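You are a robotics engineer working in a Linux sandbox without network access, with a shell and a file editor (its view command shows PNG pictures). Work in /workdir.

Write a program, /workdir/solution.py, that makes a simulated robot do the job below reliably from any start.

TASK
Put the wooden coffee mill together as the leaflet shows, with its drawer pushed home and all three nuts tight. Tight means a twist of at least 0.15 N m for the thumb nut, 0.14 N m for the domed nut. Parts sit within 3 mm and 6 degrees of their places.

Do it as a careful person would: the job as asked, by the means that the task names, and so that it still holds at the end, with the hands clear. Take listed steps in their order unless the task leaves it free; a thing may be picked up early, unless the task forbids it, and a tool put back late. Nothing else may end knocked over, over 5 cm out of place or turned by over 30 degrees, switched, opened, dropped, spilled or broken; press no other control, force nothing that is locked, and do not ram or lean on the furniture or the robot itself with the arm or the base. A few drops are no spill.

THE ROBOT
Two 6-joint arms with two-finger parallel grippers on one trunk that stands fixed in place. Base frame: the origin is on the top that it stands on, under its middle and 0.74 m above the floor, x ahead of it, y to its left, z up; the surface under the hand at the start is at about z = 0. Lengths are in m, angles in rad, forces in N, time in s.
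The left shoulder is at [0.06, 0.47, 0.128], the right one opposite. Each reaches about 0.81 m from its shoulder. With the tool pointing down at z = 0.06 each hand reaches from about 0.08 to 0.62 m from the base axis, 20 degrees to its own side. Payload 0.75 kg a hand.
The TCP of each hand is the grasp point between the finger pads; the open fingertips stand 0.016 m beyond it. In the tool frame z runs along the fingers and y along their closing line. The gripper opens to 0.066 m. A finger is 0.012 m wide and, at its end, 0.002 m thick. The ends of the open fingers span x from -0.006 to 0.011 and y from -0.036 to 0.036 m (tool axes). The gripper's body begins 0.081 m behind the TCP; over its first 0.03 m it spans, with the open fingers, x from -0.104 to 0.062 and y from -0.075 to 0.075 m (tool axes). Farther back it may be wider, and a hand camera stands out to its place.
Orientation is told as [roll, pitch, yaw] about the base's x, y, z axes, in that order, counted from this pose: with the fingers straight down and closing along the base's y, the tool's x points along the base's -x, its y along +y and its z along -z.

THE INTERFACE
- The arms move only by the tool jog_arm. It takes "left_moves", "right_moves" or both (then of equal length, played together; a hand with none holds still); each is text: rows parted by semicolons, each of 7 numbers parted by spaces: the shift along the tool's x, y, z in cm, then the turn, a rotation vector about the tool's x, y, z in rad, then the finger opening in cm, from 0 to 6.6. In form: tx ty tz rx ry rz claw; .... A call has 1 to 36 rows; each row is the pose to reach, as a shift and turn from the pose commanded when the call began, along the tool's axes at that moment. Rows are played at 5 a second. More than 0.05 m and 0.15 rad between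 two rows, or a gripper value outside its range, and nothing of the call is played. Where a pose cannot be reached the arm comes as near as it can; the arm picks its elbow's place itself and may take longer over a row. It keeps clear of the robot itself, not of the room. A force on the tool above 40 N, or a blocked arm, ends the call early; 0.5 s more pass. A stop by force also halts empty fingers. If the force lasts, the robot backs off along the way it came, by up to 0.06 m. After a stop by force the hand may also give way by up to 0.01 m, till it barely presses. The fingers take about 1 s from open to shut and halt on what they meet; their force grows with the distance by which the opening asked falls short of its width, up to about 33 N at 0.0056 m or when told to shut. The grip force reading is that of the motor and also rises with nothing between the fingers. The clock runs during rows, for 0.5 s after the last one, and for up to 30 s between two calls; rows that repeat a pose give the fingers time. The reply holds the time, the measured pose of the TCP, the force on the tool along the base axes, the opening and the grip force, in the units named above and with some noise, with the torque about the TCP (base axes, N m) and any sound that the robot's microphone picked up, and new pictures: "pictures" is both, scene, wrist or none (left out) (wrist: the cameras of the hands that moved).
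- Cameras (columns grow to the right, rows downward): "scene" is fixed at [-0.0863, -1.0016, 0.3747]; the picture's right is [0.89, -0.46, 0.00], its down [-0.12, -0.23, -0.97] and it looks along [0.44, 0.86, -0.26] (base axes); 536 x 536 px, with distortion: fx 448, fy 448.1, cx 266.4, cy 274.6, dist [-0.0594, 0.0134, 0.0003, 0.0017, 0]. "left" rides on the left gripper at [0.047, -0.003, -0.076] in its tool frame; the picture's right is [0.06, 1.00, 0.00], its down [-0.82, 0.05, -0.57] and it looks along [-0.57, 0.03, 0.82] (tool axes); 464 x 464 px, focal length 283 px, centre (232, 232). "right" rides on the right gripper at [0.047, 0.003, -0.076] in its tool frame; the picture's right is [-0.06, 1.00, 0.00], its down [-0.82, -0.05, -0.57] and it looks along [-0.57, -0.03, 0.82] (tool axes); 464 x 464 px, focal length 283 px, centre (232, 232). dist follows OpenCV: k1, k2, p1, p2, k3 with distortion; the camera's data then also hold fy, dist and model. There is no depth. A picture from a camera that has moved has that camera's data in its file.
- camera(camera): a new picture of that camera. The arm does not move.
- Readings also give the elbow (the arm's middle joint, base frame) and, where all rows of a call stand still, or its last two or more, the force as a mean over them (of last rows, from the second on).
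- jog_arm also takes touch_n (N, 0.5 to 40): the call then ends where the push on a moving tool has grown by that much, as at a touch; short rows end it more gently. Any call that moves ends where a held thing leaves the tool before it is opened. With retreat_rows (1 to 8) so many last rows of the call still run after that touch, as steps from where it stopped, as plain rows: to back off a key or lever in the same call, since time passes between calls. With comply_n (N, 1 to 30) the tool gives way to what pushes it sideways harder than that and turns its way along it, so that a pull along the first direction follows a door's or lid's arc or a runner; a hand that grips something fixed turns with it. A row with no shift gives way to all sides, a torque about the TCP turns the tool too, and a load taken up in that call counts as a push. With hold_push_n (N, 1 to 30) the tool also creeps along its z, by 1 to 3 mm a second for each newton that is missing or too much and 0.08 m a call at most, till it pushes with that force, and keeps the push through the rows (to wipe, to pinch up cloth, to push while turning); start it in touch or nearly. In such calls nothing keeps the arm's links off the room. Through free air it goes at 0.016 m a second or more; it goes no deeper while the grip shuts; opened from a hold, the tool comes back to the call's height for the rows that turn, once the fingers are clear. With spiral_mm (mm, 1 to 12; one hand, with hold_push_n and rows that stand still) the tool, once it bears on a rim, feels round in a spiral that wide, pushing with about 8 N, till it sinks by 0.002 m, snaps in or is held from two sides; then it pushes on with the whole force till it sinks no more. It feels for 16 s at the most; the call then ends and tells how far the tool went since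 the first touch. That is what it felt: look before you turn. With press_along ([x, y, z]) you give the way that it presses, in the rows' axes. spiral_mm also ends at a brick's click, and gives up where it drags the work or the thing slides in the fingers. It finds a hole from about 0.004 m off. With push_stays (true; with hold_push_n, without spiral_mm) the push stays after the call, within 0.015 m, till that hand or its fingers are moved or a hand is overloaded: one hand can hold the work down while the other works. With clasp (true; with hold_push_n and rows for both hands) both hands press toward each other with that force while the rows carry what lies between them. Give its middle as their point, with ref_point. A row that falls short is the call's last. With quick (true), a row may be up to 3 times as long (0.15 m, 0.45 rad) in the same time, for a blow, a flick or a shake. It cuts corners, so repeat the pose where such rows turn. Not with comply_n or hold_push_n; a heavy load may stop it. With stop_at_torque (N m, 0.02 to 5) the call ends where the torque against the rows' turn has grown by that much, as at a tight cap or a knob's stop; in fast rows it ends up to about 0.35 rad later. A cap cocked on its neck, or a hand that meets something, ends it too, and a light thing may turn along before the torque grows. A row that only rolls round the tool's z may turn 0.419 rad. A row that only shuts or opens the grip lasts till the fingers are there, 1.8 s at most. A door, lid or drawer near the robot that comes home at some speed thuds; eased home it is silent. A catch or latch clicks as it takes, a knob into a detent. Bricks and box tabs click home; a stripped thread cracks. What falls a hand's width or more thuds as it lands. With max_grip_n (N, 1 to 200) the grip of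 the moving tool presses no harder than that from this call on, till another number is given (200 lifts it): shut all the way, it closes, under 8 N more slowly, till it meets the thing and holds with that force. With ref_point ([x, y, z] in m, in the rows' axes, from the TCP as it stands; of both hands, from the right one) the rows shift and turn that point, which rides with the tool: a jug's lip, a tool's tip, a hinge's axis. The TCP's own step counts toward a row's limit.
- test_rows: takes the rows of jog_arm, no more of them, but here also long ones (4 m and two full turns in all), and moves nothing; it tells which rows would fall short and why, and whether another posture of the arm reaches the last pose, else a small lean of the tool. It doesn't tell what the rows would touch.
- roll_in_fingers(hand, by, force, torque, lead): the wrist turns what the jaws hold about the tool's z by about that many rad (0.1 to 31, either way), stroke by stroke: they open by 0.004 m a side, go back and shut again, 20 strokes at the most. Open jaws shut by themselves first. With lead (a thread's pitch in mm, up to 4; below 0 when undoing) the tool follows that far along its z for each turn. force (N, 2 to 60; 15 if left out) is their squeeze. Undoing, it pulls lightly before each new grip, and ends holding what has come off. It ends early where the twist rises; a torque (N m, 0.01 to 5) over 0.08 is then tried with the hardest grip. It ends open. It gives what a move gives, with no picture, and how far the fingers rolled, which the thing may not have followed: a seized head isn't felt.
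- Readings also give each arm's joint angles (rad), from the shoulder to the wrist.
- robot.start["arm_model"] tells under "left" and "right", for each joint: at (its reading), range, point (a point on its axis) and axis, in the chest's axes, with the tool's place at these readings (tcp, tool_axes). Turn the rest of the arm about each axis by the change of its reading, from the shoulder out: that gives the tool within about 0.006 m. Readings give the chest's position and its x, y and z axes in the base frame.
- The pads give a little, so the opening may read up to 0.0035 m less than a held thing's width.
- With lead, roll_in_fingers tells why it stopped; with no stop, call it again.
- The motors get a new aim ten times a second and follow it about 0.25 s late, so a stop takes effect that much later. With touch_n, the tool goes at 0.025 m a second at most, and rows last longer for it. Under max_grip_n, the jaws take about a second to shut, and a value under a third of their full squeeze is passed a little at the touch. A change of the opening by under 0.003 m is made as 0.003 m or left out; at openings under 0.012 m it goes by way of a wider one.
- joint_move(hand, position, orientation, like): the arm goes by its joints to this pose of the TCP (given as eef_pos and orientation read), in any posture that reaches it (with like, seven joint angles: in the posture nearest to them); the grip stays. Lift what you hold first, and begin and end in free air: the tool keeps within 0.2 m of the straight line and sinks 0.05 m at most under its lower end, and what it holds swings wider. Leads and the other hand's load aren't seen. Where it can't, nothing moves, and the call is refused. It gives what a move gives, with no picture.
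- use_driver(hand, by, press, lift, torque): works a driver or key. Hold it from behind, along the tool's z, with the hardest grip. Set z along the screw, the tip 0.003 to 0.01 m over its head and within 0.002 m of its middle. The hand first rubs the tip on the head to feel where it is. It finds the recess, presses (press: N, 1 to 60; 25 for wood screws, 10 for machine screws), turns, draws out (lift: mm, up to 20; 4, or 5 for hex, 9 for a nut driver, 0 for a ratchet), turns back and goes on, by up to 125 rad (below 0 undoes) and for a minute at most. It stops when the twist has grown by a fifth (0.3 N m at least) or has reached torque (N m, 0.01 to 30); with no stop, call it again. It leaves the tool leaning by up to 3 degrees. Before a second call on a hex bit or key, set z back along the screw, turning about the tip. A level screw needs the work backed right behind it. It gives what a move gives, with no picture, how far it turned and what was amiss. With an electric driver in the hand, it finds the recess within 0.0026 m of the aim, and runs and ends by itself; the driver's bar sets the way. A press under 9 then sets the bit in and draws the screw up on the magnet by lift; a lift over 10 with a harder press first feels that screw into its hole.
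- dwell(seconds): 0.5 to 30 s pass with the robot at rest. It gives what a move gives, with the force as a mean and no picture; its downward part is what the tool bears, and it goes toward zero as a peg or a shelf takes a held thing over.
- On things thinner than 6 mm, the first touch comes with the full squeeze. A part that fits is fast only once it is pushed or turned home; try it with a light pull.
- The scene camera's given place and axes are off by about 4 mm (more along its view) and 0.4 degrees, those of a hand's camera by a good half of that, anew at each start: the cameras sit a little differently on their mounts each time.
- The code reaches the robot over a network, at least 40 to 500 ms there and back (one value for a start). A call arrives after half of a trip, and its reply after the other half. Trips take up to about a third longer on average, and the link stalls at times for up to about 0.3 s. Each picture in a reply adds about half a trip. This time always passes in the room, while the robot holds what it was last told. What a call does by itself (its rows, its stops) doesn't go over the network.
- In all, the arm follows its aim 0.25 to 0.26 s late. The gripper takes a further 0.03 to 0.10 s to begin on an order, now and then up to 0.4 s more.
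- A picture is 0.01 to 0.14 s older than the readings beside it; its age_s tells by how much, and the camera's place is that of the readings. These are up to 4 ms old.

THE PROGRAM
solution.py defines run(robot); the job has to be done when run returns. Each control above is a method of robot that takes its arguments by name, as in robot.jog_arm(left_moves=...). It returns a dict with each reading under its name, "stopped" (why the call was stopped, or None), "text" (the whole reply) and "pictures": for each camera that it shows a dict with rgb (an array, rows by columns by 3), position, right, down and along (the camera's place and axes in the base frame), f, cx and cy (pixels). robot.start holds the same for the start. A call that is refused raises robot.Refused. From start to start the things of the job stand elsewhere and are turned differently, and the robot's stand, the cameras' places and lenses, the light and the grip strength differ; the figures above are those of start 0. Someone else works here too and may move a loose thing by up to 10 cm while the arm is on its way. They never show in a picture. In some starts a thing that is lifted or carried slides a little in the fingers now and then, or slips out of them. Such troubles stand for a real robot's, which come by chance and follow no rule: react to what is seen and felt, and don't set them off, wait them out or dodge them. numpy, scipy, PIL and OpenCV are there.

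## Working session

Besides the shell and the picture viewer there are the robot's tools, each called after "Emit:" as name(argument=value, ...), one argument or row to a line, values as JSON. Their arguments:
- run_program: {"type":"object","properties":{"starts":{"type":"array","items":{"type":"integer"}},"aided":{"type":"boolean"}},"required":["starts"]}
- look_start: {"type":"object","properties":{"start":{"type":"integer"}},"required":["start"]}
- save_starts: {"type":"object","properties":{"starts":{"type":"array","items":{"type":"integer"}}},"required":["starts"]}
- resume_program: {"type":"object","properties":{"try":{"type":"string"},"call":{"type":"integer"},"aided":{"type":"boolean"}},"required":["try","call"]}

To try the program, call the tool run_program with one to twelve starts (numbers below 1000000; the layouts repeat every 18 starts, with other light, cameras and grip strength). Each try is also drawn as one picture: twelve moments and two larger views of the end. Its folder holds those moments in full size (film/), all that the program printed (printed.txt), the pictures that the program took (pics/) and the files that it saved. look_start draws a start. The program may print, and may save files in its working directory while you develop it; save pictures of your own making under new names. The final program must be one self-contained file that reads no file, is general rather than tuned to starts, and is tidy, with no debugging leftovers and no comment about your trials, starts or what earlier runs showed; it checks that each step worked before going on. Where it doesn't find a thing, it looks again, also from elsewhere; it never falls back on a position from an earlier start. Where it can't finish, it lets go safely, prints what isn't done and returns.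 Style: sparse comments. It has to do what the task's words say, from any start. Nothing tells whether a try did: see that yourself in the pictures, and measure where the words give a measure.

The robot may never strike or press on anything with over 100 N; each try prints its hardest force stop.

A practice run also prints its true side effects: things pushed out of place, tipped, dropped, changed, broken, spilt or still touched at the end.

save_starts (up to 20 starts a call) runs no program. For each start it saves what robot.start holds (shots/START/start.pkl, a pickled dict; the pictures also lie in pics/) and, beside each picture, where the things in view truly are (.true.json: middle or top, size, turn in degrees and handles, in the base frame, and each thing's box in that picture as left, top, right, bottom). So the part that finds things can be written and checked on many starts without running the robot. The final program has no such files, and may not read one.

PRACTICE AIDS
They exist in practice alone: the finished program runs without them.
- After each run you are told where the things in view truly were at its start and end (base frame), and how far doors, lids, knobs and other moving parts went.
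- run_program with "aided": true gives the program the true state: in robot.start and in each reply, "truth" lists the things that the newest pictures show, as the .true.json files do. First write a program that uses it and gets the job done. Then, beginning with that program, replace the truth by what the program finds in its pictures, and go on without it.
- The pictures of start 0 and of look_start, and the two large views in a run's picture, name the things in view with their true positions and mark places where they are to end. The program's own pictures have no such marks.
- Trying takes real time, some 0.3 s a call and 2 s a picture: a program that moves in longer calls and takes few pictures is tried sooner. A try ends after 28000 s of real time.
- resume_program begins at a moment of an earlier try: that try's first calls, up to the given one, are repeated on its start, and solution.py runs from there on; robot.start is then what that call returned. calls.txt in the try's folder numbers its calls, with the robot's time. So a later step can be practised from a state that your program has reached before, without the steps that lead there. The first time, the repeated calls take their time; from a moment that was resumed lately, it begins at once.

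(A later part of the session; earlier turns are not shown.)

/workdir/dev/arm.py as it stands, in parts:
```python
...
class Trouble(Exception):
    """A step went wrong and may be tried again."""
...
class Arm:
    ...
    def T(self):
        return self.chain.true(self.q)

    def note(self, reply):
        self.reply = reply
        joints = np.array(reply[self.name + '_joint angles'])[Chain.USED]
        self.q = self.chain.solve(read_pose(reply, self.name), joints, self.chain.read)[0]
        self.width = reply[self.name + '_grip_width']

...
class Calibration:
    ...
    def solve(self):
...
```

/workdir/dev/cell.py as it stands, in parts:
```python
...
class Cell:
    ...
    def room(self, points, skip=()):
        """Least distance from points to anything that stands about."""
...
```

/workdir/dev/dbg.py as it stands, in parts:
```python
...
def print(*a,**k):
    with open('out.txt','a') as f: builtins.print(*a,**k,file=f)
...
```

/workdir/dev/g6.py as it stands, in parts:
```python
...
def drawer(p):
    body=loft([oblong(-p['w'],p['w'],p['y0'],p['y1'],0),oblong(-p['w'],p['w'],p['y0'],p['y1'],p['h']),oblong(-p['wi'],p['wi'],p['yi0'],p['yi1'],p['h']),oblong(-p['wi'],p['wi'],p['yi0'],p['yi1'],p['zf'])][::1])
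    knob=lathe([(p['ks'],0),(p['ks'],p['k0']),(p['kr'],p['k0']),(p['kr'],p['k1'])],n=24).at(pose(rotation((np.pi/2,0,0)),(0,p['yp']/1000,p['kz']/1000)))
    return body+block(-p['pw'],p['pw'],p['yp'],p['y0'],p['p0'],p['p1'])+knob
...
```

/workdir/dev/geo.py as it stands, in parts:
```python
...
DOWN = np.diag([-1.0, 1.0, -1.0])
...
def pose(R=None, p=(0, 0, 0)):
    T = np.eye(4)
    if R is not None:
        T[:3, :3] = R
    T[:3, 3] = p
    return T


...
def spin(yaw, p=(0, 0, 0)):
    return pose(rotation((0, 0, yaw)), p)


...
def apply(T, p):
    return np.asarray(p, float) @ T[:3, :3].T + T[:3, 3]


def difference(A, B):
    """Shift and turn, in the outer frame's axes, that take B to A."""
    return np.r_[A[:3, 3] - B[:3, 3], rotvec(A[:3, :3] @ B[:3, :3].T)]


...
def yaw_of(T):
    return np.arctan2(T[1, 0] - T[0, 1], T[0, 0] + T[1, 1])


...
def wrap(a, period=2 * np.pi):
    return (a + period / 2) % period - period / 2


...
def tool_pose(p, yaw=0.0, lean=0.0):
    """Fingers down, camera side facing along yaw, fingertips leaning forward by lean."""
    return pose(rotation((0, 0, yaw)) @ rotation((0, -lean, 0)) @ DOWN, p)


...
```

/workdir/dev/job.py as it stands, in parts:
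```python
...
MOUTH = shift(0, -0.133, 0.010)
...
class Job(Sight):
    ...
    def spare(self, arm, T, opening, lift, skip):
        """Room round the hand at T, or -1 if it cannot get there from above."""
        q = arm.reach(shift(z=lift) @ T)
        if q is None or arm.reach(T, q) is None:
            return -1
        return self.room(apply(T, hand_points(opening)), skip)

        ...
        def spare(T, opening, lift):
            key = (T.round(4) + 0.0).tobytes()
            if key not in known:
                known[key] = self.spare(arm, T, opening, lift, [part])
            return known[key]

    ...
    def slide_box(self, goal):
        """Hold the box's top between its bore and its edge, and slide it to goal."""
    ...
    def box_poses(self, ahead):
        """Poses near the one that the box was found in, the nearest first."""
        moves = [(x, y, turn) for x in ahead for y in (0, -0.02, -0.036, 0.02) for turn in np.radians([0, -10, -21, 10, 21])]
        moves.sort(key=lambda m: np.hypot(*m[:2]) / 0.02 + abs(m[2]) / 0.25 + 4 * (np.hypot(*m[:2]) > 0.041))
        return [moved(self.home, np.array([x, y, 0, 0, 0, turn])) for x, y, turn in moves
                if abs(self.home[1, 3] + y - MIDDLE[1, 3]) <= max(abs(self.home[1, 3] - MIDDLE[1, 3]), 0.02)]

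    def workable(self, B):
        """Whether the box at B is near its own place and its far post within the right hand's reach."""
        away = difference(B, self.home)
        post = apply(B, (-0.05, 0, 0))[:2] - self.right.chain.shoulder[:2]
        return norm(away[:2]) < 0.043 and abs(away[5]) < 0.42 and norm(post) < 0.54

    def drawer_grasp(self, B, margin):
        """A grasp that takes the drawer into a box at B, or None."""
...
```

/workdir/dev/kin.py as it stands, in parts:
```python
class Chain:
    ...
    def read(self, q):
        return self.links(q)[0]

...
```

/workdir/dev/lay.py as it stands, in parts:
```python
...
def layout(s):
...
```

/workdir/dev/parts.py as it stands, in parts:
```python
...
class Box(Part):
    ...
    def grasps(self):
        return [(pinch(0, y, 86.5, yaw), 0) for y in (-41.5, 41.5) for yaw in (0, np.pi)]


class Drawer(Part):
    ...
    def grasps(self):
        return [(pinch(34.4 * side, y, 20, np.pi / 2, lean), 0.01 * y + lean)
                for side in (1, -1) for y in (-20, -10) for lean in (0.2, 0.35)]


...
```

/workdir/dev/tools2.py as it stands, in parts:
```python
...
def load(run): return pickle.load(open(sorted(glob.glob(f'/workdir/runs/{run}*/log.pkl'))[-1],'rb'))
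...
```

```bash
cd /workdir/dev; cat job.py
```

```text
WIND = 2.85
MOUTH = shift(0, -0.133, 0.010)


def heading(T):
    return yaw_of(T @ pose(DOWN))


class Job(Sight):
    """The steps of the leaflet."""

    def strain(self, arm, T):
        return wrap(heading(T) - arm.bearing(T[:3, 3])) ** 2

    def spare(self, arm, T, opening, lift, skip):
        """Room round the hand at T, or -1 if it cannot get there from above."""
        q = arm.reach(shift(z=lift) @ T)
        if q is None or arm.reach(T, q) is None:
            return -1
        return self.room(apply(T, hand_points(opening)), skip)

    def plan(self, arm, part):
        """The grasp and the seat that suit the arm and leave it room at both ends."""
        known = {}

        def spare(T, opening, lift):
            key = (T.round(4) + 0.0).tobytes()
            if key not in known:
                known[key] = self.spare(arm, T, opening, lift, [part])
            return known[key]

        key = spin(wrap(yaw_of(inv(self.box.T) @ self.shaft.T), np.pi / 2) if part.keyed else 0)
        options = [(2 * cost + 0.15 * self.strain(arm, part.T @ G) + 0.5 * self.strain(arm, self.box.T @ seat @ key @ G), G, seat @ key)
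                   for G, cost in part.grasps() for seat in part.seats()]
        choice = None
        for cost, G, seat in sorted(options, key=lambda o: o[0]):
            if choice and cost > choice[0]:
                break
            room = spare(self.box.T @ seat @ G, part.width + 0.008, part.entries[0] + 0.02)
            if room > 0:
                room = min(room, spare(part.T @ G, part.width + 0.016, 0.04))
                cost += 300 * max(0, 0.004 - room)
                if room > 0 and (not choice or cost < choice[0]):
                    choice = cost, G, seat
        if not choice:
            raise Trouble('there is no way to take the %s to its place' % part.name)
        note('plan', part.name, 'cost %.2f' % choice[0], 'yaw', np.degrees([heading(part.T @ choice[1]), heading(self.box.T @ choice[2] @ choice[1])]).round(), 'lean', np.degrees(tilt_of(choice[1] @ pose(DOWN))).round())
        return choice[1:]

    def find(self, arm, part, near):
        """Look for a part round near, and then over its whole side of the table."""
        for place, radius in ((near, 0.13), (SIDES[arm.name], 0.22)):
            self.survey(arm, [part], place, radius, {part.rest, BOARD, 0.0})
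            if part.T is not None:
                return
        raise Trouble('the %s is not to be seen' % part.name)

    def close_on(self, arm, goal, width):
        """Come down round something of that width and shut the fingers on it."""
        arm.opening = min(width + 0.016, OPEN)
        arm.settle(shift(z=0.016) @ goal, 0.0006)
        arm.go_on(shift(z=0.005) @ goal, 0.0015, learn=0.7)
        arm.go_on(goal)
        if arm.T[2, 3] > goal[2, 3] + 0.0015:
            arm.go_on(shift(z=-0.002) @ goal)
        arm.relax(-0.4)
        if arm.T[2, 3] > goal[2, 3] + 0.004:
            raise Trouble('the %s fingers met something' % arm.name)
        arm.grip(0)
        note('closed', (difference(arm.T, goal) * 1000).round(1)[:3], 'width', arm.width, arm.reply[arm.name + '_gripper_force'])
        if not max(width - 0.004, 0.0004) < arm.width < width + 0.002:
            raise Trouble('the %s fingers missed their hold' % arm.name)

    def pick(self, arm, part, G):
        arm.opening = OPEN
        if not self.sight_part(self.look_from(arm, shift(z=0.04) @ part.T @ G), part):
            raise Trouble('the %s is not where it was' % part.name)
        self.close_on(arm, part.T @ G, part.width)
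        arm.grasped = inv(arm.T) @ part.T
        arm.grasped[1, 3] = inv(G)[1, 3]
        arm.load = part, arm.grasped
        arm.move(shift(z=0.03) @ arm.T, 0.006)
        self.sight_load(arm, arm.look())

    def release(self, arm):
        part, grip = arm.load
        part.T, arm.load = arm.T @ grip, None
        arm.opening = part.width + 0.008
        arm.relax(0)
        arm.move(shift(z=0.025) @ arm.T, 0.005)

    def slide_box(self, goal):
        """Hold the box's top between its bore and its edge, and slide it to goal."""
        for _ in range(3):
            miss = difference(self.box.T, goal)
            note('box off', (miss * 1000).round(1)[[0, 1, 5]])
            if norm(miss[:2]) < 0.005 and abs(miss[5]) < 0.06:
                return
            options = [(max(self.strain(arm, B @ G) for B in (self.box.T, goal)) + (arm is self.right), arm, G)
                       for arm in self.arms.values() for G, _ in self.box.grasps()
                       if min(self.spare(arm, B @ G, 0.058, 0.04, [self.box, self.drawer]) for B in (self.box.T, goal)) > 0.008]
            if not options:
                raise Trouble('neither hand can move the box')
            _, arm, G = min(options, key=lambda o: o[0])
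            self.park(self.left if arm is self.right else self.right)
            arm.opening = OPEN
            B = self.sight_box(self.look_from(arm, shift(z=0.04) @ self.box.T @ G))
            self.close_on(arm, B @ G, 0.042)
            hold = inv(self.box.T) @ arm.T
            arm.move(goal @ hold, 0.004)
            arm.opening = 0.056
            arm.relax(0)
            self.move_box(arm.T @ inv(hold))
            arm.move(shift(z=0.04) @ arm.T, 0.008)
            self.sight_box(arm.look())

    def box_poses(self, ahead):
        """Poses near the one that the box was found in, the nearest first."""
        moves = [(x, y, turn) for x in ahead for y in (0, -0.02, -0.036, 0.02) for turn in np.radians([0, -10, -21, 10, 21])]
        moves.sort(key=lambda m: np.hypot(*m[:2]) / 0.02 + abs(m[2]) / 0.25 + 4 * (np.hypot(*m[:2]) > 0.041))
        return [moved(self.home, np.array([x, y, 0, 0, 0, turn])) for x, y, turn in moves
                if abs(self.home[1, 3] + y - MIDDLE[1, 3]) <= max(abs(self.home[1, 3] - MIDDLE[1, 3]), 0.02)]

    def workable(self, B):
        """Whether the box at B is near its own place and its far post within the right hand's reach."""
        away = difference(B, self.home)
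        post = apply(B, (-0.05, 0, 0))[:2] - self.right.chain.shoulder[:2]
        return norm(away[:2]) < 0.043 and abs(away[5]) < 0.42 and norm(post) < 0.54

    def drawer_grasp(self, B, margin):
        """A grasp that takes the drawer into a box at B, or None."""
        arm, skip = self.left, [self.drawer, self.box]
        if self.room(apply(B @ MOUTH, self.drawer.points), skip) < margin:
            return None
        for G, _ in sorted(self.drawer.grasps(), key=lambda g: g[1]):
            if (self.spare(arm, B @ MOUTH @ G, 0.02, 0.05, skip) > margin + 0.006
                    and self.spare(arm, self.drawer.T @ G, 0.02, 0.04, skip) > 0.002):
                return G
        return None

    def fit_drawer(self):
        arm, drawer = self.left, self.drawer
        if self.drawer_grasp(self.box.T, 0.008) is None:
            poses = (B for B in self.box_poses((0, 0.015, 0.028, 0.04, 0.055, 0.07, 0.085)) if self.drawer_grasp(B, 0.014) is not None)
            self.slide_box(next(poses, self.box.T))
        G = self.drawer_grasp(self.box.T, 0.005)
        if G is None:
            raise Trouble('there is no room in front of the box for the drawer')
        note('drawer grasp', G[:3, 3], np.degrees(tilt_of(G @ pose(DOWN))))
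        self.park(self.right)
        arm.opening = OPEN
        B = self.sight_box(self.look_from(arm, shift(z=0.02) @ self.box.T @ MOUTH @ G))
        self.pick(arm, drawer, G)
        tell('drawer', 'mill box')
        self.travel(arm, shift(z=0.04) @ B @ MOUTH @ inv(arm.load[1]))
        self.sight_load(arm, arm.look())

        def at(y, z):
            return B @ shift(0, y - 0.063, 0.010 + z) @ inv(arm.load[1])

        arm.move(at(-0.072, 0.006), 0.008)
        miss = arm.settle(at(-0.059, 0), 0.0005, 0.0012, back=B[:3, :3] @ (0, -0.005, 0.005))
        note('mouth', (B[:3, :3].T @ miss[:3] * 1000).round(1), (miss[3:] * 1000).round(1))
        arm.look()
        tell('drawer', 'mill box')
        arm.go_on(at(-0.043, 0))
        note('in', (B[:3, :3].T @ difference(arm.T, at(-0.043, 0))[:3] * 1000).round(1))
        arm.look()
        tell('drawer', 'mill box')
        arm.go_on(at(-0.023 + arm.load[1][0, 3] * 0 - G[1, 3], 0), 0.003)
        self.release(arm)
        arm.grip(OPEN)
        B = self.sight_box(arm.look())
        tell('drawer', 'mill box')
        self.push_drawer()

    def sight_drawer(self, view):
        """How far the drawer stands out of the box."""
        B = self.sight_box(view)
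        found = best(fit([view], Drawer.mark, B @ shift(y=-out) @ Drawer.seat, freedom(B, (0.7, 3, 0.7), (0.5, 0.3, 0.7)), [(Box.shape, B)], (6, 4, 2.5))
                     for out in np.arange(0, 0.08, 0.005))
        out = -(inv(B @ Drawer.seat) @ found.T)[1, 3]
        note('drawer out %.1f' % (out * 1000), '%.2f' % found.score, found.count, show=(view, [(Drawer.shape, found.T), (Box.shape, B)]))
        if found.score < FOUND:
            raise Trouble('the drawer is not in the box')
        self.drawer.T, self.drawer.mounted = self.box.T @ shift(y=-out) @ Drawer.seat, True
        return out

    def push_drawer(self):
        """Push the drawer home by its knob."""
        arm, finger = self.left, pinch(0, -68, 15, np.pi / 2, 0.22)
        for _ in range(4):
            arm.opening = OPEN
            out = self.sight_drawer(self.look_from(arm, shift(z=0.035) @ self.drawer.T @ shift(y=-0.012) @ finger))
            tell('drawer', 'mill box')
            if out < 0.0012:
                return
            arm.opening = 0.004
            arm.move(self.drawer.T @ shift(y=-0.012) @ finger, 0.006)
            arm.move(self.box.T @ Drawer.seat @ shift(y=0.005) @ finger, 0.002)
            arm.move(self.box.T @ Drawer.seat @ shift(0, -0.012, 0.01) @ finger, 0.006)
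            self.drawer.T = self.box.T @ Drawer.seat
        raise Trouble('the drawer does not go home')

    def overlook(self, arm, T):
        """T drawn back until the camera has the near edge of the box's top in view."""
        camera = T @ arm.mount
        ray = camera[:3, :3] @ (0, -0.8, 1)
        near = camera[:3, 3] + ray * (0.095 - camera[2, 3]) / ray[2]
        ahead = spin(heading(T))[:3, 0]
        return shift(*-ahead * max(0, (near - self.box.T[:3, 3]) @ ahead + 0.095)) @ T

    def sink(self, arm, goal, height, lowest):
        """Lower the tool from height over goal until it is held up; tells how high it then is."""
        while True:
            before = arm.T[2, 3]
            height -= 0.005
            arm.go_on(shift(z=height) @ goal)
            reached = arm.T[2, 3] - goal[2, 3]
            if reached < lowest or reached - height > 0.008 and before - arm.T[2, 3] < 0.001 or reached - height > 0.014:
                note('sunk to %.1f' % (reached * 1000), (difference(arm.T, goal) * 1000).round(1)[[0, 1, 3, 4, 5]])
                return reached

    def place(self, arm, part, seat):
        """Lower the part in the hand on to its seat, or on to its thread."""
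        def goal(height=0.0):
            return shift(z=height) @ B @ seat @ inv(arm.load[1])

        B, top, height = self.box.T, part.entries[0] + 0.02, part.entries[-1] + 0.004
        for attempt in range(6):
            view = self.look_from(arm, self.overlook(arm, goal(top)))
            self.sight_load(arm, view)
            B = self.sight_box(view)
            over = self.route(arm, goal(top), 0.02)
            arm.follow(over + arm.line(goal(height + 0.01), 0.008, over[-1])[1:], learn=0)
            view = arm.look()
            self.sight_load(arm, view)
            B = self.sight_box(view, B) @ spin(2.2 * attempt) @ shift(0.0008 * (attempt > 1)) @ spin(-2.2 * attempt)
            arm.settle(goal(height))
            reached = self.sink(arm, goal(), height, part.thread - 0.003)
            for turn in (0.3, -0.6, 0.9, -1.2, 1.45) if part.keyed else ():
                if 0.005 < reached < part.entries[0] - 0.005:
                    arm.roll(turn, 0.06)
                    seat = seat @ spin(-turn)
                    reached = arm.T[2, 3] - goal()[2, 3]
                    note('wiggle', turn, 'reached %.1f' % (reached * 1000))
                    if reached < part.entries[0] - 0.014:
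                        arm.goal = arm.line(goal(reached))[-1]
                        reached = self.sink(arm, goal(), reached, -0.003)
                        break
            if reached < part.thread + 0.0035:
                return
            arm.relax(0)
            arm.move(shift(z=top - reached) @ arm.T, 0.006)
        raise Trouble('the %s does not go on' % part.name)

    def seated(self, view, part, raised=0.0):
        """Whether the view shows the part at its seat."""
        B = self.sight_box(view)
        T = shift(z=raised) @ B @ part.seat @ spin(yaw_of(inv(B) @ part.T))
        droop = 6 if part is self.crank else 1
        found = fit([view], part.shape, T, freedom(T, (0.7, 0.7, 2.5), (1, droop, 4 if part.period else 0)), self.around(T, [part]), (8, 6, 4, 2.5))
        off = difference(found.T, T)
        note('seated', part.name, '%.2f' % found.score, found.count, (off * 1000).round(1), show=(view, [(part.shape, found.T)] + self.around(T, [part])))
        if found.score < 0.35 or norm(off[:3]) > 0.003:
            return False
        part.T = self.box.T @ part.seat @ spin(yaw_of(inv(B) @ found.T))
        return True

    def centre_on(self, arm, nut, depth=0.0, wind=-WIND):
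        """Put the open fingers round a nut on its thread, depth from the middle of the last joint."""
        arm.opening = nut.width + 0.018
        arm.roll(wind - arm.q[5])
        centre = apply(self.sight_box(arm.look()) @ nut.seat, (0, 0, 0.019))
        arm.settle(tool_pose(centre, heading(arm.T)) @ shift(-depth), 0.0006, 0.001)
        arm.relax(0)

    def shut_on(self, arm, nut):
        arm.grip(0)
        if abs(arm.width - nut.width + 0.0015) > 0.0015:
            note('bad hold', arm.width)
            return False
        return True

    def run_down(self, arm, nut, left):
        """Turn a nut, stroke by stroke, until it is felt to seat; left is the least turn that this takes."""
        self.centre_on(arm, nut)
        for _ in range(4 + int(max(left, 0) / (2 * WIND))):
            if not self.shut_on(arm, nut):
                self.centre_on(arm, nut)
                continue
            start = arm.q[5]
            quick = np.clip(left - 1, 0, WIND - start)
            free = (quick < 0.1 or arm.roll(quick, 0.25, stop_at_torque=0.1))
            free = free and (WIND - arm.q[5] < 0.1 or arm.roll(WIND - arm.q[5], 0.08, stop_at_torque=0.1))
            left -= arm.q[5] - start
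            arm.grip(nut.width + 0.009)
            if not free:
                break
            arm.roll(-WIND - arm.q[5])
        note('run down, left %.1f' % left)
        return left

    def tighten(self, arm, nut, torque):
        """Twist a seated nut, held in the middle of the pads; tells whether the wrist felt that torque."""
        self.centre_on(arm, nut, 0.003)
        felt = self.shut_on(arm, nut) and not arm.roll(0.4, 0.06, stop_at_torque=torque) and 'torque' in str(arm.reply['stopped'])
        twist = arm.twist
        note('tighten', torque, felt, arm.width, twist, 'q6 %.2f' % (arm.q[5] + WIND))
        arm.grip(nut.width + 0.009)
        return felt, twist

    def screw_on(self, arm, nut):
        arm.relax(0.5)
        start = arm.q[5]
        arm.roll(WIND - start, 0.25, stop_at_torque=0.1)
        left = 2 * np.pi * nut.thread / 0.001 - (arm.q[5] - start)
        nut.T, nut.mounted, arm.load = self.box.T @ nut.seat, True, None
        arm.grip(nut.width + 0.018)
        arm.relax(0)
        for _ in range(3):
            left = self.run_down(arm, nut, left)
            tell(NAMES[nut.name], 'crank', 'mill box')
            for torque in (0.22, 0.2, 0.18):
                felt, twist = self.tighten(arm, nut, torque)
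                if felt or twist < 0.1:
                    break
            if felt:
                arm.move(shift(z=0.025) @ arm.T, 0.005)
                return
        raise Trouble('the %s does not come tight' % nut.name)

    def bar_crank(self):
        """Hold the shut left fingers level in the way of the crank's knob."""
        arm, centre = self.left, self.box.T[:3, 3]
        arm.opening = 0
        for lean in (1.3, 1.2, 1.4):
            for turn in (0, -0.25, 0.25, -0.5):
                yaw = arm.bearing(centre) + turn
                goal = shift(*centre) @ spin(yaw) @ tool_pose((-0.084, 0, 0.178), 0, lean)
                if self.clear(arm, arm.reach(goal)):
                    self.travel(arm, goal @ shift(z=-0.06))
                    arm.move(goal, 0.01)
                    note('bar', lean, turn, (difference(arm.T, goal) * 1000).round(1))
                    return
        raise Trouble('the left hand cannot get to the crank')

    def turn_crank(self, nut):
        """Turn the crank, by its nut, to where the leaflet shows it."""
        arm, crank = self.right, self.crank
        for _ in range(4):
            arm.opening = OPEN
            centre = self.box.T[:3, 3] + (0, 0, 0.16)
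            view = self.look_at(arm, centre, arm.bearing(centre), 0.75, 0.22)
            if view is None:
                break
            seat = self.sight_box(view) @ crank.seat
            found = best(fit([view], crank.shape, T, freedom(T, (0.7, 0.7, 0.7), (0.5, 2, 4)), self.around(T, [crank]), (8, 4, 2.5))
                         for _, T in search([view], crank.shape, seat, 0.002, crank.turns(0.07)))
            angle = yaw_of(inv(seat) @ found.T)
            note('crank at %.0f' % np.degrees(angle), '%.2f' % found.score, found.count, show=(view, [(crank.shape, found.T)]))
            tell('crank')
            crank.T = self.box.T @ crank.seat @ spin(angle)
            if found.score < FOUND:
                break
            if abs(angle) < 0.05:
                return
            angle = (angle + 0.7) % (2 * np.pi) - 0.7
            above = tool_pose(apply(self.box.T @ nut.seat, (0, 0, 0.045)), arm.bearing(centre))
            arm.opening = nut.width + 0.018
            self.travel(arm, above)
            self.centre_on(arm, nut, wind=-angle / 2)
            if self.shut_on(arm, nut):
                arm.roll(angle, 0.12, stop_at_torque=0.12)
                crank.T = self.box.T @ crank.seat
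            arm.grip(nut.width + 0.018)
            arm.move(shift(z=0.025) @ arm.T, 0.005)
        raise Trouble('the crank is not where the leaflet shows it')

    def mount(self, arm, part):
        G, seat = self.plan(arm, part)
        self.pick(arm, part, G)
        if isinstance(part, DomedNut):
            self.bar_crank()
        self.place(arm, part, seat)
        if part.thread:
            self.screw_on(arm, part)
        else:
            self.release(arm)
        part.mounted = True
        arm.grip(OPEN)
        if not self.seated(arm.look(), part):
            note('NOT SEATED')
        tell(NAMES[part.name], 'mill box')
        if isinstance(part, DomedNut):
            self.left.move(self.left.T @ shift(z=-0.06), 0.01)
            self.park(self.left)
            self.turn_crank(part)

    def prepare(self):
        self.park(self.left)
        for arm in (self.right, self.left):
            self.calibrate(arm)
            self.survey(arm, [p for p in self.steps if p.hand == arm.name], SIDES[arm.name], 0.18)
            del self.unseen[arm.name]
            self.park(arm)
        self.home = self.box.T
```

View /workdir/start0/pics/000_scene.png

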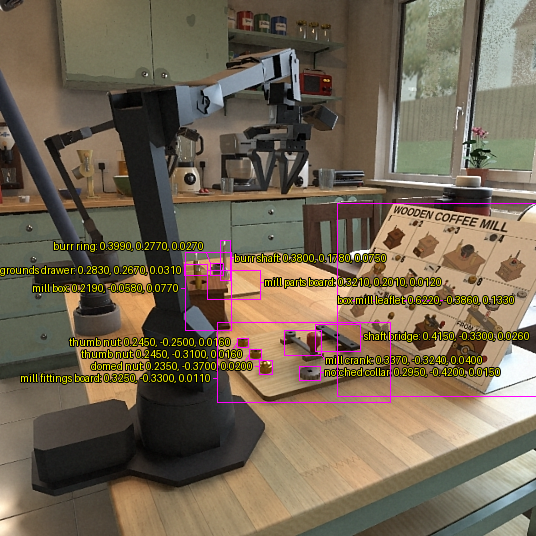

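```bash
cd /workdir; cat dev/tools2.py dev/lay.py dev/check.py; sed -n 1,97p dev/tools.py; cat runs/026*/out.txt; ls runs/026*
```

```text
import pickle, glob, json, sys
from PIL import Image
for _f in ('geo','vis','parts','kin','arm','cell','job'): exec(open(f'/workdir/dev/{_f}.py').read())
_t=open('/workdir/dev/tools.py').read(); exec(_t[_t.index('np.set_print'):])
def load(run): return pickle.load(open(sorted(glob.glob(f'/workdir/runs/{run}*/log.pkl'))[-1],'rb'))
def mk(d,i):
    r=d['views'][i]; v=View(dict(rgb=r['rgb'],f=r['f'],cx=232,cy=232),r['T']); v.cover(finger_areas(r['width']),inv(r['mount'])); v.i=i
    v.tool,v.q,v.width=r['tool'],r['q'],r['width']; return v
def note(*a,**k): print(*a)
exec(open('/workdir/dev/tools2.py').read())
import time
NAMES={'drawer':'grounds drawer','burr ring':'burr ring','burr shaft':'burr shaft','hopper':'brass hopper','bridge':'shaft bridge','thumb nut':'thumb nut','collar':'notched collar','crank':'mill crank','domed nut':'domed nut','box':'mill box'}
def layout(s):
    class R: start=pickle.load(open(f'/workdir/shots/{s}/start.pkl','rb'))
    job=Job(R); seen={}
    for f in glob.glob(f'/workdir/shots/{s}/pics/*.true.json'): seen.update(truth({'truth':json.load(open(f))['things']}))
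    job.box.T=tpose(seen['mill box']); n=0
    for p in job.steps:
        name=NAMES[p.name]
        if p.name=='thumb nut': name+=('','2')[n]; n+=1
        if name not in seen: p.T=job.steps[0].T@shift(0.135,-0.03); continue
        p.T=tpose(seen[name])
        if p.name=='crank': p.T=p.T@shift(-0.0435)
    job.unseen={}
    return job
import symtable,builtins,sys
src=open('/workdir/solution.py').read(); top=symtable.symtable(src,'solution.py','exec')
known={"RESUME"}|{s.get_name() for s in top.get_symbols() if s.is_assigned() or s.is_imported() or s.is_namespace()}|set(dir(builtins))
def walk(t):
    for s in t.get_symbols():
        if s.is_referenced() and s.is_global() and s.get_name() not in known: print('UNDEFINED',s.get_name(),'in',t.get_name())
    for c in t.get_children(): walk(c)
walk(top); exec(compile(src,'solution.py','exec'),{'__name__':'x'}); print('ok',src.count('\n'),'lines')
import pickle, glob, json, sys
from PIL import Image, ImageDraw
for _f in ('geo','kin','vis'): exec(open(f'/workdir/dev/{_f}.py').read())
np.set_printoptions(precision=4,suppress=True,linewidth=200)
def cam_pose(c): 
    return pose(Rot.from_matrix(np.array([c['right'],c['down'],c['along']]).T).as_matrix(), c['position'])
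def load(run):
    d=pickle.load(open(glob.glob(f'/workdir/runs/{run}*/log.pkl')[0],'rb'))
    return d
def truth(reply):
    T={}
    for t in reply['truth']: T[t['name'] if t['name'] not in T else t['name']+'2']=t
    return T
def tpose(t): return spin(np.radians(t['yaw']), (t['centre'][0],t['centre'][1],t['foot_top_z'][0]))
def draw(view, items, scale=2, crop=None, others=(), rot=True, pad=25, gain=1):
    im=cv2.resize(np.clip(view.rgb*float(gain),0,255).astype(np.uint8),None,fx=scale,fy=scale,interpolation=cv2.INTER_CUBIC)
    allp=[]
    for k,(shape,T) in enumerate(items):
        P,uv,n=view.trace(apply(T,shape.points),*view.samples(shape,T,list(others)+[it for j,it in enumerate(items) if j!=k],spacing=5/scale))
        allp.append(uv)
        for u in (uv+0.5)*scale-0.5:
            a,b=int(round(u[0])),int(round(u[1])); im[b:b+1,a:a+1]=[(0,255,0),(0,255,255),(255,0,255),(255,255,255)][k%4]
    if crop=='auto':
        uv=np.vstack(allp); lo=np.maximum(uv.min(0)-pad,0).astype(int); hi=(uv.max(0)+pad).astype(int); crop=(lo[0],lo[1],hi[0],hi[1])
    if crop is not None: im=im[crop[1]*scale:crop[3]*scale,crop[0]*scale:crop[2]*scale]
    return im[::-1,::-1] if rot else im
def sheet(ims,out='/workdir/v/a.png',cols=3,labels=None):
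    rows=[ims[i:i+cols] for i in range(0,len(ims),cols)]
    W=max(sum(i.shape[1] for i in r) for r in rows); H=sum(max(i.shape[0] for i in r) for r in rows)
    M=np.zeros((H,W,3),np.uint8); y=0; k=0
    for r in rows:
        x=0
        for i in r:
            M[y:y+i.shape[0],x:x+i.shape[1]]=i
            if labels: cv2.putText(M,str(labels[k]),(x+3,y+14),0,0.5,(0,255,0),1)
            x+=i.shape[1]; k+=1
        y+=max(i.shape[0] for i in r)
    Image.fromarray(M).save(out)
def finger_mask(view):
    g=cv2.GaussianBlur(view.rgb,(0,0),1).astype(int)
    m=np.zeros(g.shape[:2],np.uint8)
    cv2.fillPoly(m,[np.array([(0,215),(138,165),(152,215),(50,464),(0,464)]),np.array([(464,215),(325,165),(312,215),(410,464),(464,464)])],1)
    view.covered=m
def shift_search(view, shape, T, reach=40, others=()):
    P,uv,n=view.trace(apply(T,shape.points),*view.samples(shape,T,others,spacing=4))
    gx=cv2.Sobel(view.image,cv2.CV_32F,1,0,ksize=3)/8; gy=cv2.Sobel(view.image,cv2.CV_32F,0,1,ksize=3)/8
    maps=[]
    for k in range(8):
        a=k*np.pi/8; g=np.linalg.norm(gx*np.cos(a)+gy*np.sin(a),axis=2); h=np.linalg.norm(-gx*np.sin(a)+gy*np.cos(a),axis=2)
        g=np.maximum(g-h,0); g=g*g/(g*g+60); g[view.covered>0]=0.1
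        maps.append(np.pad(cv2.GaussianBlur(cv2.dilate(g,np.ones((3,3))),(0,0),1.5),reach))
    b=np.round(np.arctan2(n[:,1],n[:,0])/(np.pi/8)).astype(int)%8
    S=np.zeros((2*reach+1,2*reach+1))
    for (u,v),k in zip(np.round(uv).astype(int),b): S+=maps[k][v:v+2*reach+1,u:u+2*reach+1]
    dv,du=np.array(np.unravel_index(S.argmax(),S.shape))-reach
    return np.array([du,dv]),S.max()/len(uv)
def align_cam(view, shape, T, reach=40):
    # turn the camera so that the shape lies on the picture
    best=None; T0=view.T
    for roll in (0,-0.04,0.04):
        view.T=T0@pose(rotation((0,0,roll)))
        d,s=shift_search(view,shape,T,reach)
        if best is None or s>best[0]: best=(s,view.T@pose(rotation((d[1]/view.f,-d[0]/view.f,0))))
    view.T=best[1]
    return best[0]
def bundle(build, p, free, obs, reaches=(6,6,4,4,3,3,2.5,2.5), psig=3.0, verbose=True):
    """obs: list of dict(view, T, spread, others). Fits free parameters and each pose."""
    p=dict(p); p0=dict(p)
    for o in obs: o.setdefault('prior',o['T']); o.setdefault('x',np.zeros(o['spread'].shape[1]))
    for reach in reaches:
        S=build(p); dP=[]
        for k in free:
            q=dict(p); q[k]+=0.05; dP.append((build(q).points-S.points)/0.05)
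        rows=[]
        for o in obs:
            v=o['view']; T=o['T']; ends,t=v.samples(S,T,o.get('others',()),spacing=2)
            P,uv,n=v.trace(apply(T,S.points),ends,t)
            if len(P)==0: rows.append(None); continue
            J=v.jacobian(P,n,T[:3,3])
            Jp=np.array([((d[ends[:,0]]*(1-t[:,None])+d[ends[:,1]]*t[:,None])@T[:3,:3].T*J[:,:3]).sum(1) for d in dP]).T.reshape(len(P),len(free))
            rows.append((*v.edges(uv,n,reach),J@o['spread'],Jp))
        dp=np.zeros(len(free)); dx=[np.zeros(len(o['x'])) for o in obs]
        for sigma in np.geomspace(reach*0.6,max(0.6,reach*0.2),6):
            A=np.eye(len(free))/psig**2; b=-np.array([p[k]-p0[k] for k in free])/psig**2; back=[]
            for o,r,d in zip(obs,rows,dx):
                if r is None: back.append(None); continue
                tg,w=pick_edges(r[0],r[1],r[2]@d+r[3]@dp,sigma); w=w/(4*sigma**2)
                Hx=np.linalg.inv((r[2].T*w)@r[2]+np.eye(len(d))); Hxp=(r[2].T*w)@r[3]; bx=(r[2].T*w)@tg-o['x']
                A+=(r[3].T*w)@r[3]-Hxp.T@Hx@Hxp; b+=(r[3].T*w)@tg-Hxp.T@Hx@bx; back.append((Hx,Hxp,bx))
                o['score']=(w*4*sigma**2).mean()
            dp=np.linalg.solve(A,b)
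            dx=[d if k is None else k[0]@(k[2]-k[1]@dp) for k,d in zip(back,dx)]
        for k,d in zip(free,dp): p[k]+=d
        for o,d in zip(obs,dx): o['x']=o['x']+d; o['T']=moved(o['prior'],o['spread']@o['x'])
    sd=np.sqrt(np.diag(np.linalg.inv(A)))
    if verbose: print(', '.join(f'{k}={p[k]:.2f}({s:.2f})' for k,s in zip(free,sd)), '| scores', np.round([o.get('score',0) for o in obs],2))
    return p
[24] fingers right 0.96 [ 0.3 -0.2  0.1  0.4 -0.2  2.7]
[26] fingers right 0.94 [ 0.1 -0.1  0.6  0.9 -0.3  4.1]
[26] cal right 10 views, misfit 1.7
[34] survey bridge 0.77 0.54 0.53 0.53 0.43
[34] survey thumb nut 0.78 0.75 0.57 0.54 0.47
[34] survey thumb nut 0.78 0.75 0.57 0.54 0.47
[34] survey collar 0.79 0.66 0.66 0.43 0.39
[34] survey crank 0.70 0.55 0.51 0.49 0.40
[34] survey domed nut 0.71 0.64 0.58 0.48 0.45
[48] fingers left 0.87 [-0.   0.2  2.6 -1.4 -0.1 -0.5]
[50] fingers left 0.88 [ 0.1  0.1  2.4 -1.7 -1.6 -2. ]
[50] cal left 5 views, misfit 1.7
[58] survey drawer 0.52 0.43 0.35 0.32 0.32
[58] survey burr ring 0.61 0.27 0.27 0.27 0.23
[58] survey burr shaft 0.65 0.57 0.54 0.21 0.21
[58] survey hopper 0.62 0.26 0.23 0.23 0.22
== STATE cal call 59 t 143.2
[59] box off [-40.    0.  174.5]
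[61] box 0.84 453 [ 0.1 -0.4  0.1 -0.4] <0 v27>
[68] closed [-0.3 -0.4  0.9] width 0.0422 32.2
[72] box 0.85 476 [-1.5 -0.5 -0.1  5.2] <1 v28>
[72] box off [-3.7 -0.8  0.4]
Traceback (most recent call last):
  File "solution.py", line 1655, in run
    try: main(job,SPY[0])
         ~~~~^^^^^^^^^^^^
  File "solution.py", line 1664, in main
    job.fit_drawer()
    ~~~~~~~~~~~~~~^^
  File "solution.py", line 1328, in fit_drawer
    raise Trouble('there is no room in front of the box for the drawer')
<run_path>.Trouble: there is no room in front of the box for the drawer

calls.txt
film
film.png
log.pkl
out.txt
pics
printed.txt
solution.py
```

```bash
cd /workdir; export OMP_NUM_THREADS=1; cat > dev/k1.py <<'E'
exec(open('/workdir/dev/lay.py').read())
job=layout(4); arm=job.left
print(job.box.T[:3,3], np.degrees(yaw_of(job.box.T)))
for yaw in (-60,-75,-90,-105,-120):
  for x in (0.25,0.26,0.27,0.28,0.29,0.30):
    B=spin(np.radians(yaw),(x,-0.03,0)); skip=[job.drawer,job.box]
    out=['%.0f'%(1000*job.room(apply(B@MOUTH,job.drawer.points),skip))]
    for G,_ in job.drawer.grasps():
        out.append('%4.0f'%(1000*max(-0.099,job.spare(arm,B@MOUTH@G,0.02,0.05,skip))))
    print(yaw,x,*out)
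print([(G[:3,3].round(3),c) for G,c in job.drawer.grasps()])
E
python3 dev/k1.py
```

```text
[ 0.227 -0.04   0.   ] -83.0
-60 0.25 40  -99  -99  -99  -99  -99  -99  -99  -99
-60 0.26 40  -99  -99  -99  -99  -99  -99  -99  -99
-60 0.27 40  -99  -99  -99  -99  -99  -99  -99  -99
-60 0.28 40  -99  -99  -99  -99  -99  -99   36  -99
-60 0.29 40  -99  -99  -99  -99   39  -99   40  -99
-60 0.3 40  -99  -99  -99  -99   40  -99   40  -99
-75 0.25 29  -99  -99  -99  -99  -99  -99  -99  -99
-75 0.26 38  -99  -99  -99  -99  -99  -99  -99  -99
-75 0.27 40  -99  -99  -99  -99  -99  -99  -99  -99
-75 0.28 40  -99  -99  -99  -99  -99  -99  -99  -99
-75 0.29 40  -99  -99  -99  -99  -99  -99   40  -99
-75 0.3 40  -99  -99  -99  -99   40  -99   40  -99
-90 0.25 10  -99  -99  -99  -99  -99  -99  -99  -99
-90 0.26 19  -99  -99  -99  -99  -99  -99  -99  -99
-90 0.27 29  -99  -99  -99  -99  -99  -99  -99  -99
-90 0.28 39  -99  -99  -99  -99  -99  -99  -99  -99
-90 0.29 40  -99  -99   40  -99  -99  -99   37  -99
-90 0.3 40   40  -99   40  -99   37  -99   40  -99
-105 0.25 12  -99  -99  -99  -99  -99  -99  -99  -99
-105 0.26 21  -99  -99  -99  -99  -99  -99  -99  -99
-105 0.27 31  -99  -99  -99  -99  -99  -99   40  -99
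-105 0.28 40  -99  -99  -99  -99   40  -99   40  -99
-105 0.29 40  -99  -99   35  -99   40  -99   40  -99
-105 0.3 40   34  -99   40  -99   40  -99   40   40
-120 0.25 31  -99  -99  -99  -99   34  -99   39  -99
-120 0.26 40  -99  -99  -99  -99   40  -99   40  -99
-120 0.27 40  -99  -99  -99  -99   40  -99   40   40
-120 0.28 40  -99  -99   37  -99   40   40   40   40
-120 0.29 40   36  -99   40  -99   40   40   40   40
-120 0.3 40   40  -99   40  -99   39   40   36   37
[(array([ 0.034, -0.02 ,  0.037]), 0.0), (array([ 0.034, -0.021,  0.038]), 0.14999999999999997), (array([ 0.034, -0.01 ,  0.037]), 0.1), (array([ 0.034, -0.011,  0.038]), 0.24999999999999997), (array([-0.034, -0.02 ,  0.037]), 0.0), (array([-0.034, -0.021,  0.038]), 0.14999999999999997), (array([-0.034, -0.01 ,  0.037]), 0.1), (array([-0.034, -0.011,  0.038]), 0.24999999999999997)]
```

```bash
cd /workdir; export OMP_NUM_THREADS=1; cat > dev/k1.py <<'E'
exec(open('/workdir/dev/lay.py').read())
job=layout(4); arm=job.left
print(arm.chain.lo,arm.chain.hi); print(job.right.chain.lo,job.right.chain.hi)
G=job.drawer.grasps()[6][0]
for yaw in (-60,-75,-90,-105,-120):
  for x in (0.25,0.27,0.29):
    B=spin(np.radians(yaw),(x,-0.03,0))
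    goal=B@MOUTH@G
    wrist = apply(goal, (0, 0, -0.2)) - arm.chain.shoulder
    bearing = np.arctan2(wrist[1], wrist[0])
    near = np.array([bearing, 0.2, 1.4, 0, 1.55, wrap(bearing - yaw_of(goal @ pose(DOWN)))])
    print(yaw,x,arm.chain.solve(goal,near,margin=-0.5))
for s in range(18):
    job=layout(s); print(s, job.box.T[:2,3], np.degrees(yaw_of(job.box.T)).round(), job.drawer.T[:2,3], np.degrees(yaw_of(job.drawer.T)).round())
E
python3 dev/k1.py
```

```text
[-3.0543 -1.8151  0.0349 -3.0543 -1.8326 -3.0543] [3.0543 1.2217 3.1067 3.0543 2.1991 3.0543]
[-3.0543 -1.8151  0.0349 -3.0543 -1.8326 -3.0543] [3.0543 1.2217 3.1067 3.0543 2.1991 3.0543]
-60 0.25 (array([-1.5975, -1.8908,  0.8552,  2.9262,  2.1909,  1.949 ]), np.True_)
-60 0.27 (array([-1.633 , -1.8866,  0.8463,  2.9238,  2.1796,  1.9136]), np.True_)
-60 0.29 (array([ 1.4732,  0.8596,  0.8302, -0.1814,  1.5358,  2.01  ]), np.True_)
-75 0.25 (array([-1.5807, -2.0576,  1.2295,  2.8702,  2.3452,  1.6347]), np.True_)
-75 0.27 (array([-1.6195, -2.0559,  1.2257,  2.8703,  2.3354,  1.5971]), np.True_)
-75 0.29 (array([ 1.4834,  0.6502,  1.2171, -0.2029,  1.3146,  1.7999]), np.True_)
-90 0.25 (array([-1.5875, -2.1738,  1.5101,  2.8263,  2.4497,  1.307 ]), np.True_)
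-90 0.27 (array([-1.6303, -2.1722,  1.5061,  2.8308,  2.4393,  1.269 ]), np.True_)
-90 0.29 (array([ 1.4687,  0.4901,  1.4978, -0.2182,  1.1423,  1.5577]), np.True_)
-105 0.25 (array([-1.6252, -2.2579,  1.7322,  2.8094,  2.5269,  0.9733]), np.True_)
-105 0.27 (array([ 1.4691,  0.353 ,  1.7254, -0.2213,  1.0029,  1.3202]), np.True_)
-105 0.29 (array([ 1.4222,  0.3602,  1.7138, -0.2177,  0.9983,  1.2714]), np.True_)
-120 0.25 (array([ 1.4414,  0.242 ,  1.8989, -0.2039,  0.8891,  1.0369]), np.True_)
-120 0.27 (array([ 1.3899,  0.2506,  1.8858, -0.1962,  0.8848,  0.9808]), np.True_)
-120 0.29 (array([ 1.3394,  0.262 ,  1.8684, -0.1877,  0.8826,  0.9251]), np.True_)
0 [ 0.219 -0.058] -106.0 [0.283 0.267] -92.0
1 [ 0.231 -0.03 ] -102.0 [0.279 0.267] -89.0
2 [0.267 0.027] -93.0 [0.275 0.358] -97.0
3 [ 0.233 -0.046] -118.0 [0.274 0.339] -88.0
4 [ 0.227 -0.04 ] -83.0 [0.275 0.27 ] -85.0
5 [ 0.259 -0.094] -92.0 [0.28  0.267] -90.0
6 [ 0.256 -0.089] -55.0 [0.276 0.276] -92.0
7 [ 0.22  -0.016] -119.0 [0.287 0.319] -97.0
8 [ 0.268 -0.11 ] -74.0 [0.29  0.278] -109.0
9 [ 0.226 -0.077] -65.0 [0.28 0.3 ] -94.0
10 [ 0.265 -0.102] -121.0 [0.282 0.316] -107.0
11 [ 0.271 -0.033] -71.0 [0.276 0.304] -90.0
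12 [ 0.227 -0.046] -72.0 [0.273 0.272] -90.0
13 [ 0.243 -0.061] -63.0 [0.279 0.27 ] -90.0
14 [ 0.231 -0.081] -92.0 [0.271 0.313] -95.0
15 [ 0.242 -0.041] -110.0 [0.277 0.272] -95.0
16 [ 0.259 -0.036] -116.0 [0.276 0.31 ] -89.0
17 [ 0.231 -0.08 ] -91.0 [0.273 0.285] -105.0
```

```bash
cd /workdir; export OMP_NUM_THREADS=1; cat > dev/k1.py <<'E'
exec(open('/workdir/dev/lay.py').read())
job=layout(4)
for arm in (job.left,job.right):
    print(arm.chain.axes.round(2)); print(arm.chain.q0)
    for p,yaw in (((0.3,0.2*arm.side,0.1),0),((0.3,0.2*arm.side,0.1),0.5)):
        T=tool_pose(p,yaw); print(arm.bearing(p), yaw, arm.chain.solve(T,arm.q))
E
python3 dev/k1.py
```

```text
[[ 0.    0.   -1.  ]
 [ 0.89  0.46  0.  ]
 [ 0.89  0.46  0.  ]
 [-0.43  0.82 -0.37]
 [ 0.89  0.46 -0.  ]
 [ 0.01 -0.01  1.  ]]
[1.0912 0.611  0.5758 0.0003 1.9705 1.0882]
-0.8441539861131709 0 (array([0.8439, 0.0927, 1.895 , 0.0006, 1.1546, 0.8429]), np.True_)
-0.8441539861131709 0.5 (array([0.8438, 0.0925, 1.8953, 0.0008, 1.1542, 1.3427]), np.True_)
[[ 0.    0.    1.  ]
 [-0.59  0.81  0.  ]
 [-0.59  0.81  0.  ]
 [ 0.8   0.58  0.17]
 [-0.59  0.81 -0.  ]
 [-0.01 -0.01 -1.  ]]
[ 0.6332 -0.2129  1.6172 -0.0009  1.7462  0.6309]
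0.8441539861131709 0 (array([0.8441, 0.0922, 1.8952, 0.0007, 1.1545, 0.843 ]), np.True_)
0.8441539861131709 0.5 (array([0.8441, 0.0922, 1.8952, 0.0003, 1.1547, 0.3432]), np.True_)
```

```bash
cd /workdir; export OMP_NUM_THREADS=1; python3 - <<'E'
s=open('dev/arm.py').read()
s=s.replace("""            near = np.array([bearing, 0.2, 1.4, 0, 1.55, wrap(bearing - yaw_of(goal @ pose(DOWN)))])
""","""            twist = wrap(bearing - yaw_of(goal @ pose(DOWN)))
            near = np.array([-self.side * bearing, 0.2, 1.4, 0, 1.55, -self.side * twist])
""")
open('dev/arm.py','w').write(s)
E
cat > dev/k1.py <<'E'
exec(open('/workdir/dev/lay.py').read())
for s in range(18):
    job=layout(s); job.home=job.box.T; t=time.time()
    B=job.box.T
    if job.drawer_grasp(B,0.008) is None:
        B=next((B for B in job.box_poses((0, 0.015, 0.028, 0.04, 0.055, 0.07, 0.085)) if job.drawer_grasp(B, 0.014) is not None),None)
    if B is None: print(s,'none'); continue
    G=job.drawer_grasp(B,0.005)
    d=difference(B,job.home)
    print(s, job.box.T[:2,3], np.degrees(yaw_of(job.box.T)).round(), 'move',(d[:2]*1000).round(), np.degrees(d[5]).round(), G[:3,3].round(3), 'workable',job.workable(B), '%.1f'%(time.time()-t))
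E
python3 dev/k1.py
```

```text
0 [ 0.219 -0.058] -106.0 move [40.  0.] 0.0 [-0.034 -0.02   0.037] workable True 0.3
1 [ 0.231 -0.03 ] -102.0 move [28.  0.] 0.0 [-0.034 -0.02   0.037] workable True 0.3
2 [0.267 0.027] -93.0 move [0. 0.] 0.0 [-0.034 -0.02   0.037] workable False 0.2
3 [ 0.233 -0.046] -118.0 move [0. 0.] 0.0 [-0.034 -0.01   0.037] workable True 0.3
4 [ 0.227 -0.04 ] -83.0 move [15.  0.] 0.0 [ 0.034 -0.02   0.037] workable True 0.7
5 [ 0.259 -0.094] -92.0 move [0. 0.] 0.0 [-0.034 -0.02   0.037] workable True 0.4
6 [ 0.256 -0.089] -55.0 move [0. 0.] -21.0 [-0.034 -0.02   0.037] workable True 0.2
7 [ 0.22  -0.016] -119.0 move [0. 0.] -10.0 [-0.034 -0.02   0.037] workable True 0.2
8 [ 0.268 -0.11 ] -74.0 move [0. 0.] -10.0 [-0.034 -0.02   0.037] workable True 0.8
9 [ 0.226 -0.077] -65.0 move [40.  0.] -10.0 [-0.034 -0.02   0.037] workable True 5.0
10 [ 0.265 -0.102] -121.0 move [0. 0.] 0.0 [ 0.034 -0.02   0.037] workable True 0.1
11 [ 0.271 -0.033] -71.0 move [0. 0.] 0.0 [-0.034 -0.02   0.037] workable True 0.4
12 [ 0.227 -0.046] -72.0 move [40.  0.] 0.0 [-0.034 -0.02   0.037] workable True 3.6
13 [ 0.243 -0.061] -63.0 move [28. 20.] 0.0 [-0.034 -0.02   0.037] workable True 3.8
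14 [ 0.231 -0.081] -92.0 move [15. 20.] 0.0 [ 0.034 -0.02   0.037] workable True 0.7
15 [ 0.242 -0.041] -110.0 move [0. 0.] 0.0 [-0.034 -0.02   0.037] workable True 0.2
16 [ 0.259 -0.036] -116.0 move [0. 0.] 0.0 [-0.034 -0.02   0.037] workable True 0.1
17 [ 0.231 -0.08 ] -91.0 move [15. 20.] 0.0 [ 0.034 -0.02   0.037] workable True 0.7
```

```bash
cd /workdir; export OMP_NUM_THREADS=1; python3 - <<'E'
s=open('dev/job.py').read()
old=s[s.index("        if self.drawer_grasp(self.box.T, 0.008) is None:"):s.index("        note('drawer grasp'")]
new="""        poses = (B for B in self.box_poses((0, 0.015, 0.028, 0.04, 0.055, 0.07, 0.085)) if self.drawer_grasp(B, 0.014) is not None)
        while (G := self.drawer_grasp(self.box.T, 0.007)) is None:
            goal = next(poses, None)
            if goal is None:
                raise Trouble('there is no room in front of the box for the drawer')
            self.slide_box(goal)
"""
s=s.replace(old,new).replace(" + arm.load[1][0, 3] * 0","")
open('dev/job.py','w').write(s)
E
./b m5 026 cal
```

```text
/workdir/runs/026_start22/log.pkl call 59
ok 1669 lines
```

Emit:
resume_program(
  try="026_start22",
  call=59,
  aided=true,
)

```text
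start 22: the program ran to its end; ended at 208 s after 29 calls; force stops 0; side effects: none; picture: runs/027_start22/film.png
truly, at the start (base frame, m): mill box middle [0.227, -0.039, 0.077], turned -83.0 degrees; grounds drawer middle [0.275, 0.27, 0.031], turned -85.0 degrees; burr ring middle [0.389, 0.296, 0.027], turned -85.0 degrees; burr shaft middle [0.383, 0.195, 0.075], turned -85.0 degrees; brass hopper middle [0.259, 0.133, 0.027], turned -85.0 degrees; shaft bridge middle [0.415, -0.33, 0.026], turned -90.0 degrees; notched collar middle [0.295, -0.42, 0.015], turned -90.0 degrees; mill crank middle [0.337, -0.324, 0.04], turned -90.0 degrees; domed nut middle [0.235, -0.37, 0.02], turned -90.0 degrees; thumb nut middle [0.245, -0.25, 0.016], turned -90.0 degrees; thumb nut middle [0.245, -0.31, 0.016], turned -90.0 degrees; mill fittings board middle [0.325, -0.33, 0.011], turned -90.0 degrees; box mill leaflet middle [0.581, -0.419, 0.133], turned -92.0 degrees; mill parts board middle [0.322, 0.209, 0.012], turned -85.0 degrees
truly, at the end (base frame, m): mill box middle [0.227, -0.039, 0.077], turned -83.0 degrees; grounds drawer middle [0.149, -0.049, 0.03], turned -84.0 degrees; burr ring middle [0.389, 0.296, 0.027], turned -85.0 degrees; burr shaft middle [0.383, 0.195, 0.075], turned -85.0 degrees; brass hopper middle [0.259, 0.133, 0.027], turned -85.0 degrees; shaft bridge middle [0.415, -0.33, 0.026], turned -90.0 degrees; notched collar middle [0.295, -0.42, 0.015], turned -90.0 degrees; mill crank middle [0.337, -0.324, 0.04], turned -90.0 degrees; domed nut middle [0.235, -0.37, 0.02], turned -90.0 degrees; thumb nut middle [0.245, -0.25, 0.016], turned -90.0 degrees; thumb nut middle [0.245, -0.31, 0.016], turned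 -90.0 degrees; mill fittings board middle [0.325, -0.33, 0.011], turned -90.0 degrees; box mill leaflet middle [0.581, -0.419, 0.133], turned -92.0 degrees; mill parts board middle [0.322, 0.209, 0.012], turned -85.0 degrees
```

```bash
cd /workdir; cat runs/027*/out.txt
```

```text
[60] drawer grasp [ 0.0344 -0.0097  0.0373] 11.459155902616466
[62] box 0.70 590 [ 0.5 -0.6  0.8 -5.1] <0 v0>
[64] refind drawer 0.43 [-0.1  1.1 -0.   1.8] <1 v1>
[71] closed [-1.3  1.3 -0.1] width 0.003 32.2
[73] load 0.51/0.52 546 [  0.6  -0.4  -0.8 -15.3   7.5 -10.8]  <2 v2>
   TRUTH mill box [0.227, -0.039] -83/0; grounds drawer [-305   83   59] -1/1
[75] load 0.37/0.39 551 [  0.2  -0.2  -0.4  -1.6  -0.  -14.7]  <3 v3>
[78] mouth [-0.2 -0.4 -1. ] [-2.   1.6  5. ]
   TRUTH mill box [0.227, -0.039] -83/0; grounds drawer [  -1 -124   31] -1/1
[80] in [-0.3 -0.9 -0.6]
   TRUTH mill box [0.227, -0.039] -83/0; grounds drawer [   0 -108   31] -1/1
[86] box 0.70 564 [0.2 0.7 0.8 3.7] <4 v6>
   TRUTH mill box [0.227, -0.039] -83/0; grounds drawer [  0 -79  30] -1/5
[88] box 0.77 529 [ 0.6 -0.4  0.6  4.1] <5 v7>
[88] drawer out 60.2 0.38 287 <6 v7>
Traceback (most recent call last):
  File "solution.py", line 1656, in run
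    try: main(job,SPY[0])
         ~~~~^^^^^^^^^^^^
  File "solution.py", line 1665, in main
    job.fit_drawer()
    ~~~~~~~~~~~~~~^^
  File "solution.py", line 1356, in fit_drawer
    self.push_drawer()
    ~~~~~~~~~~~~~~~~^^
  File "solution.py", line 1375, in push_drawer
    out = self.sight_drawer(self.look_from(arm, shift(z=0.035) @ self.drawer.T @ shift(y=-0.012) @ finger))
  File "solution.py", line 1366, in sight_drawer
    raise Trouble('the drawer is not in the box')
<run_path>.Trouble: the drawer is not in the box
```

```bash
cd /workdir; ./s 027 x1 c3 g1.5 f1 f2 f3 v4 v5 f6
```

```text
(no output)
```

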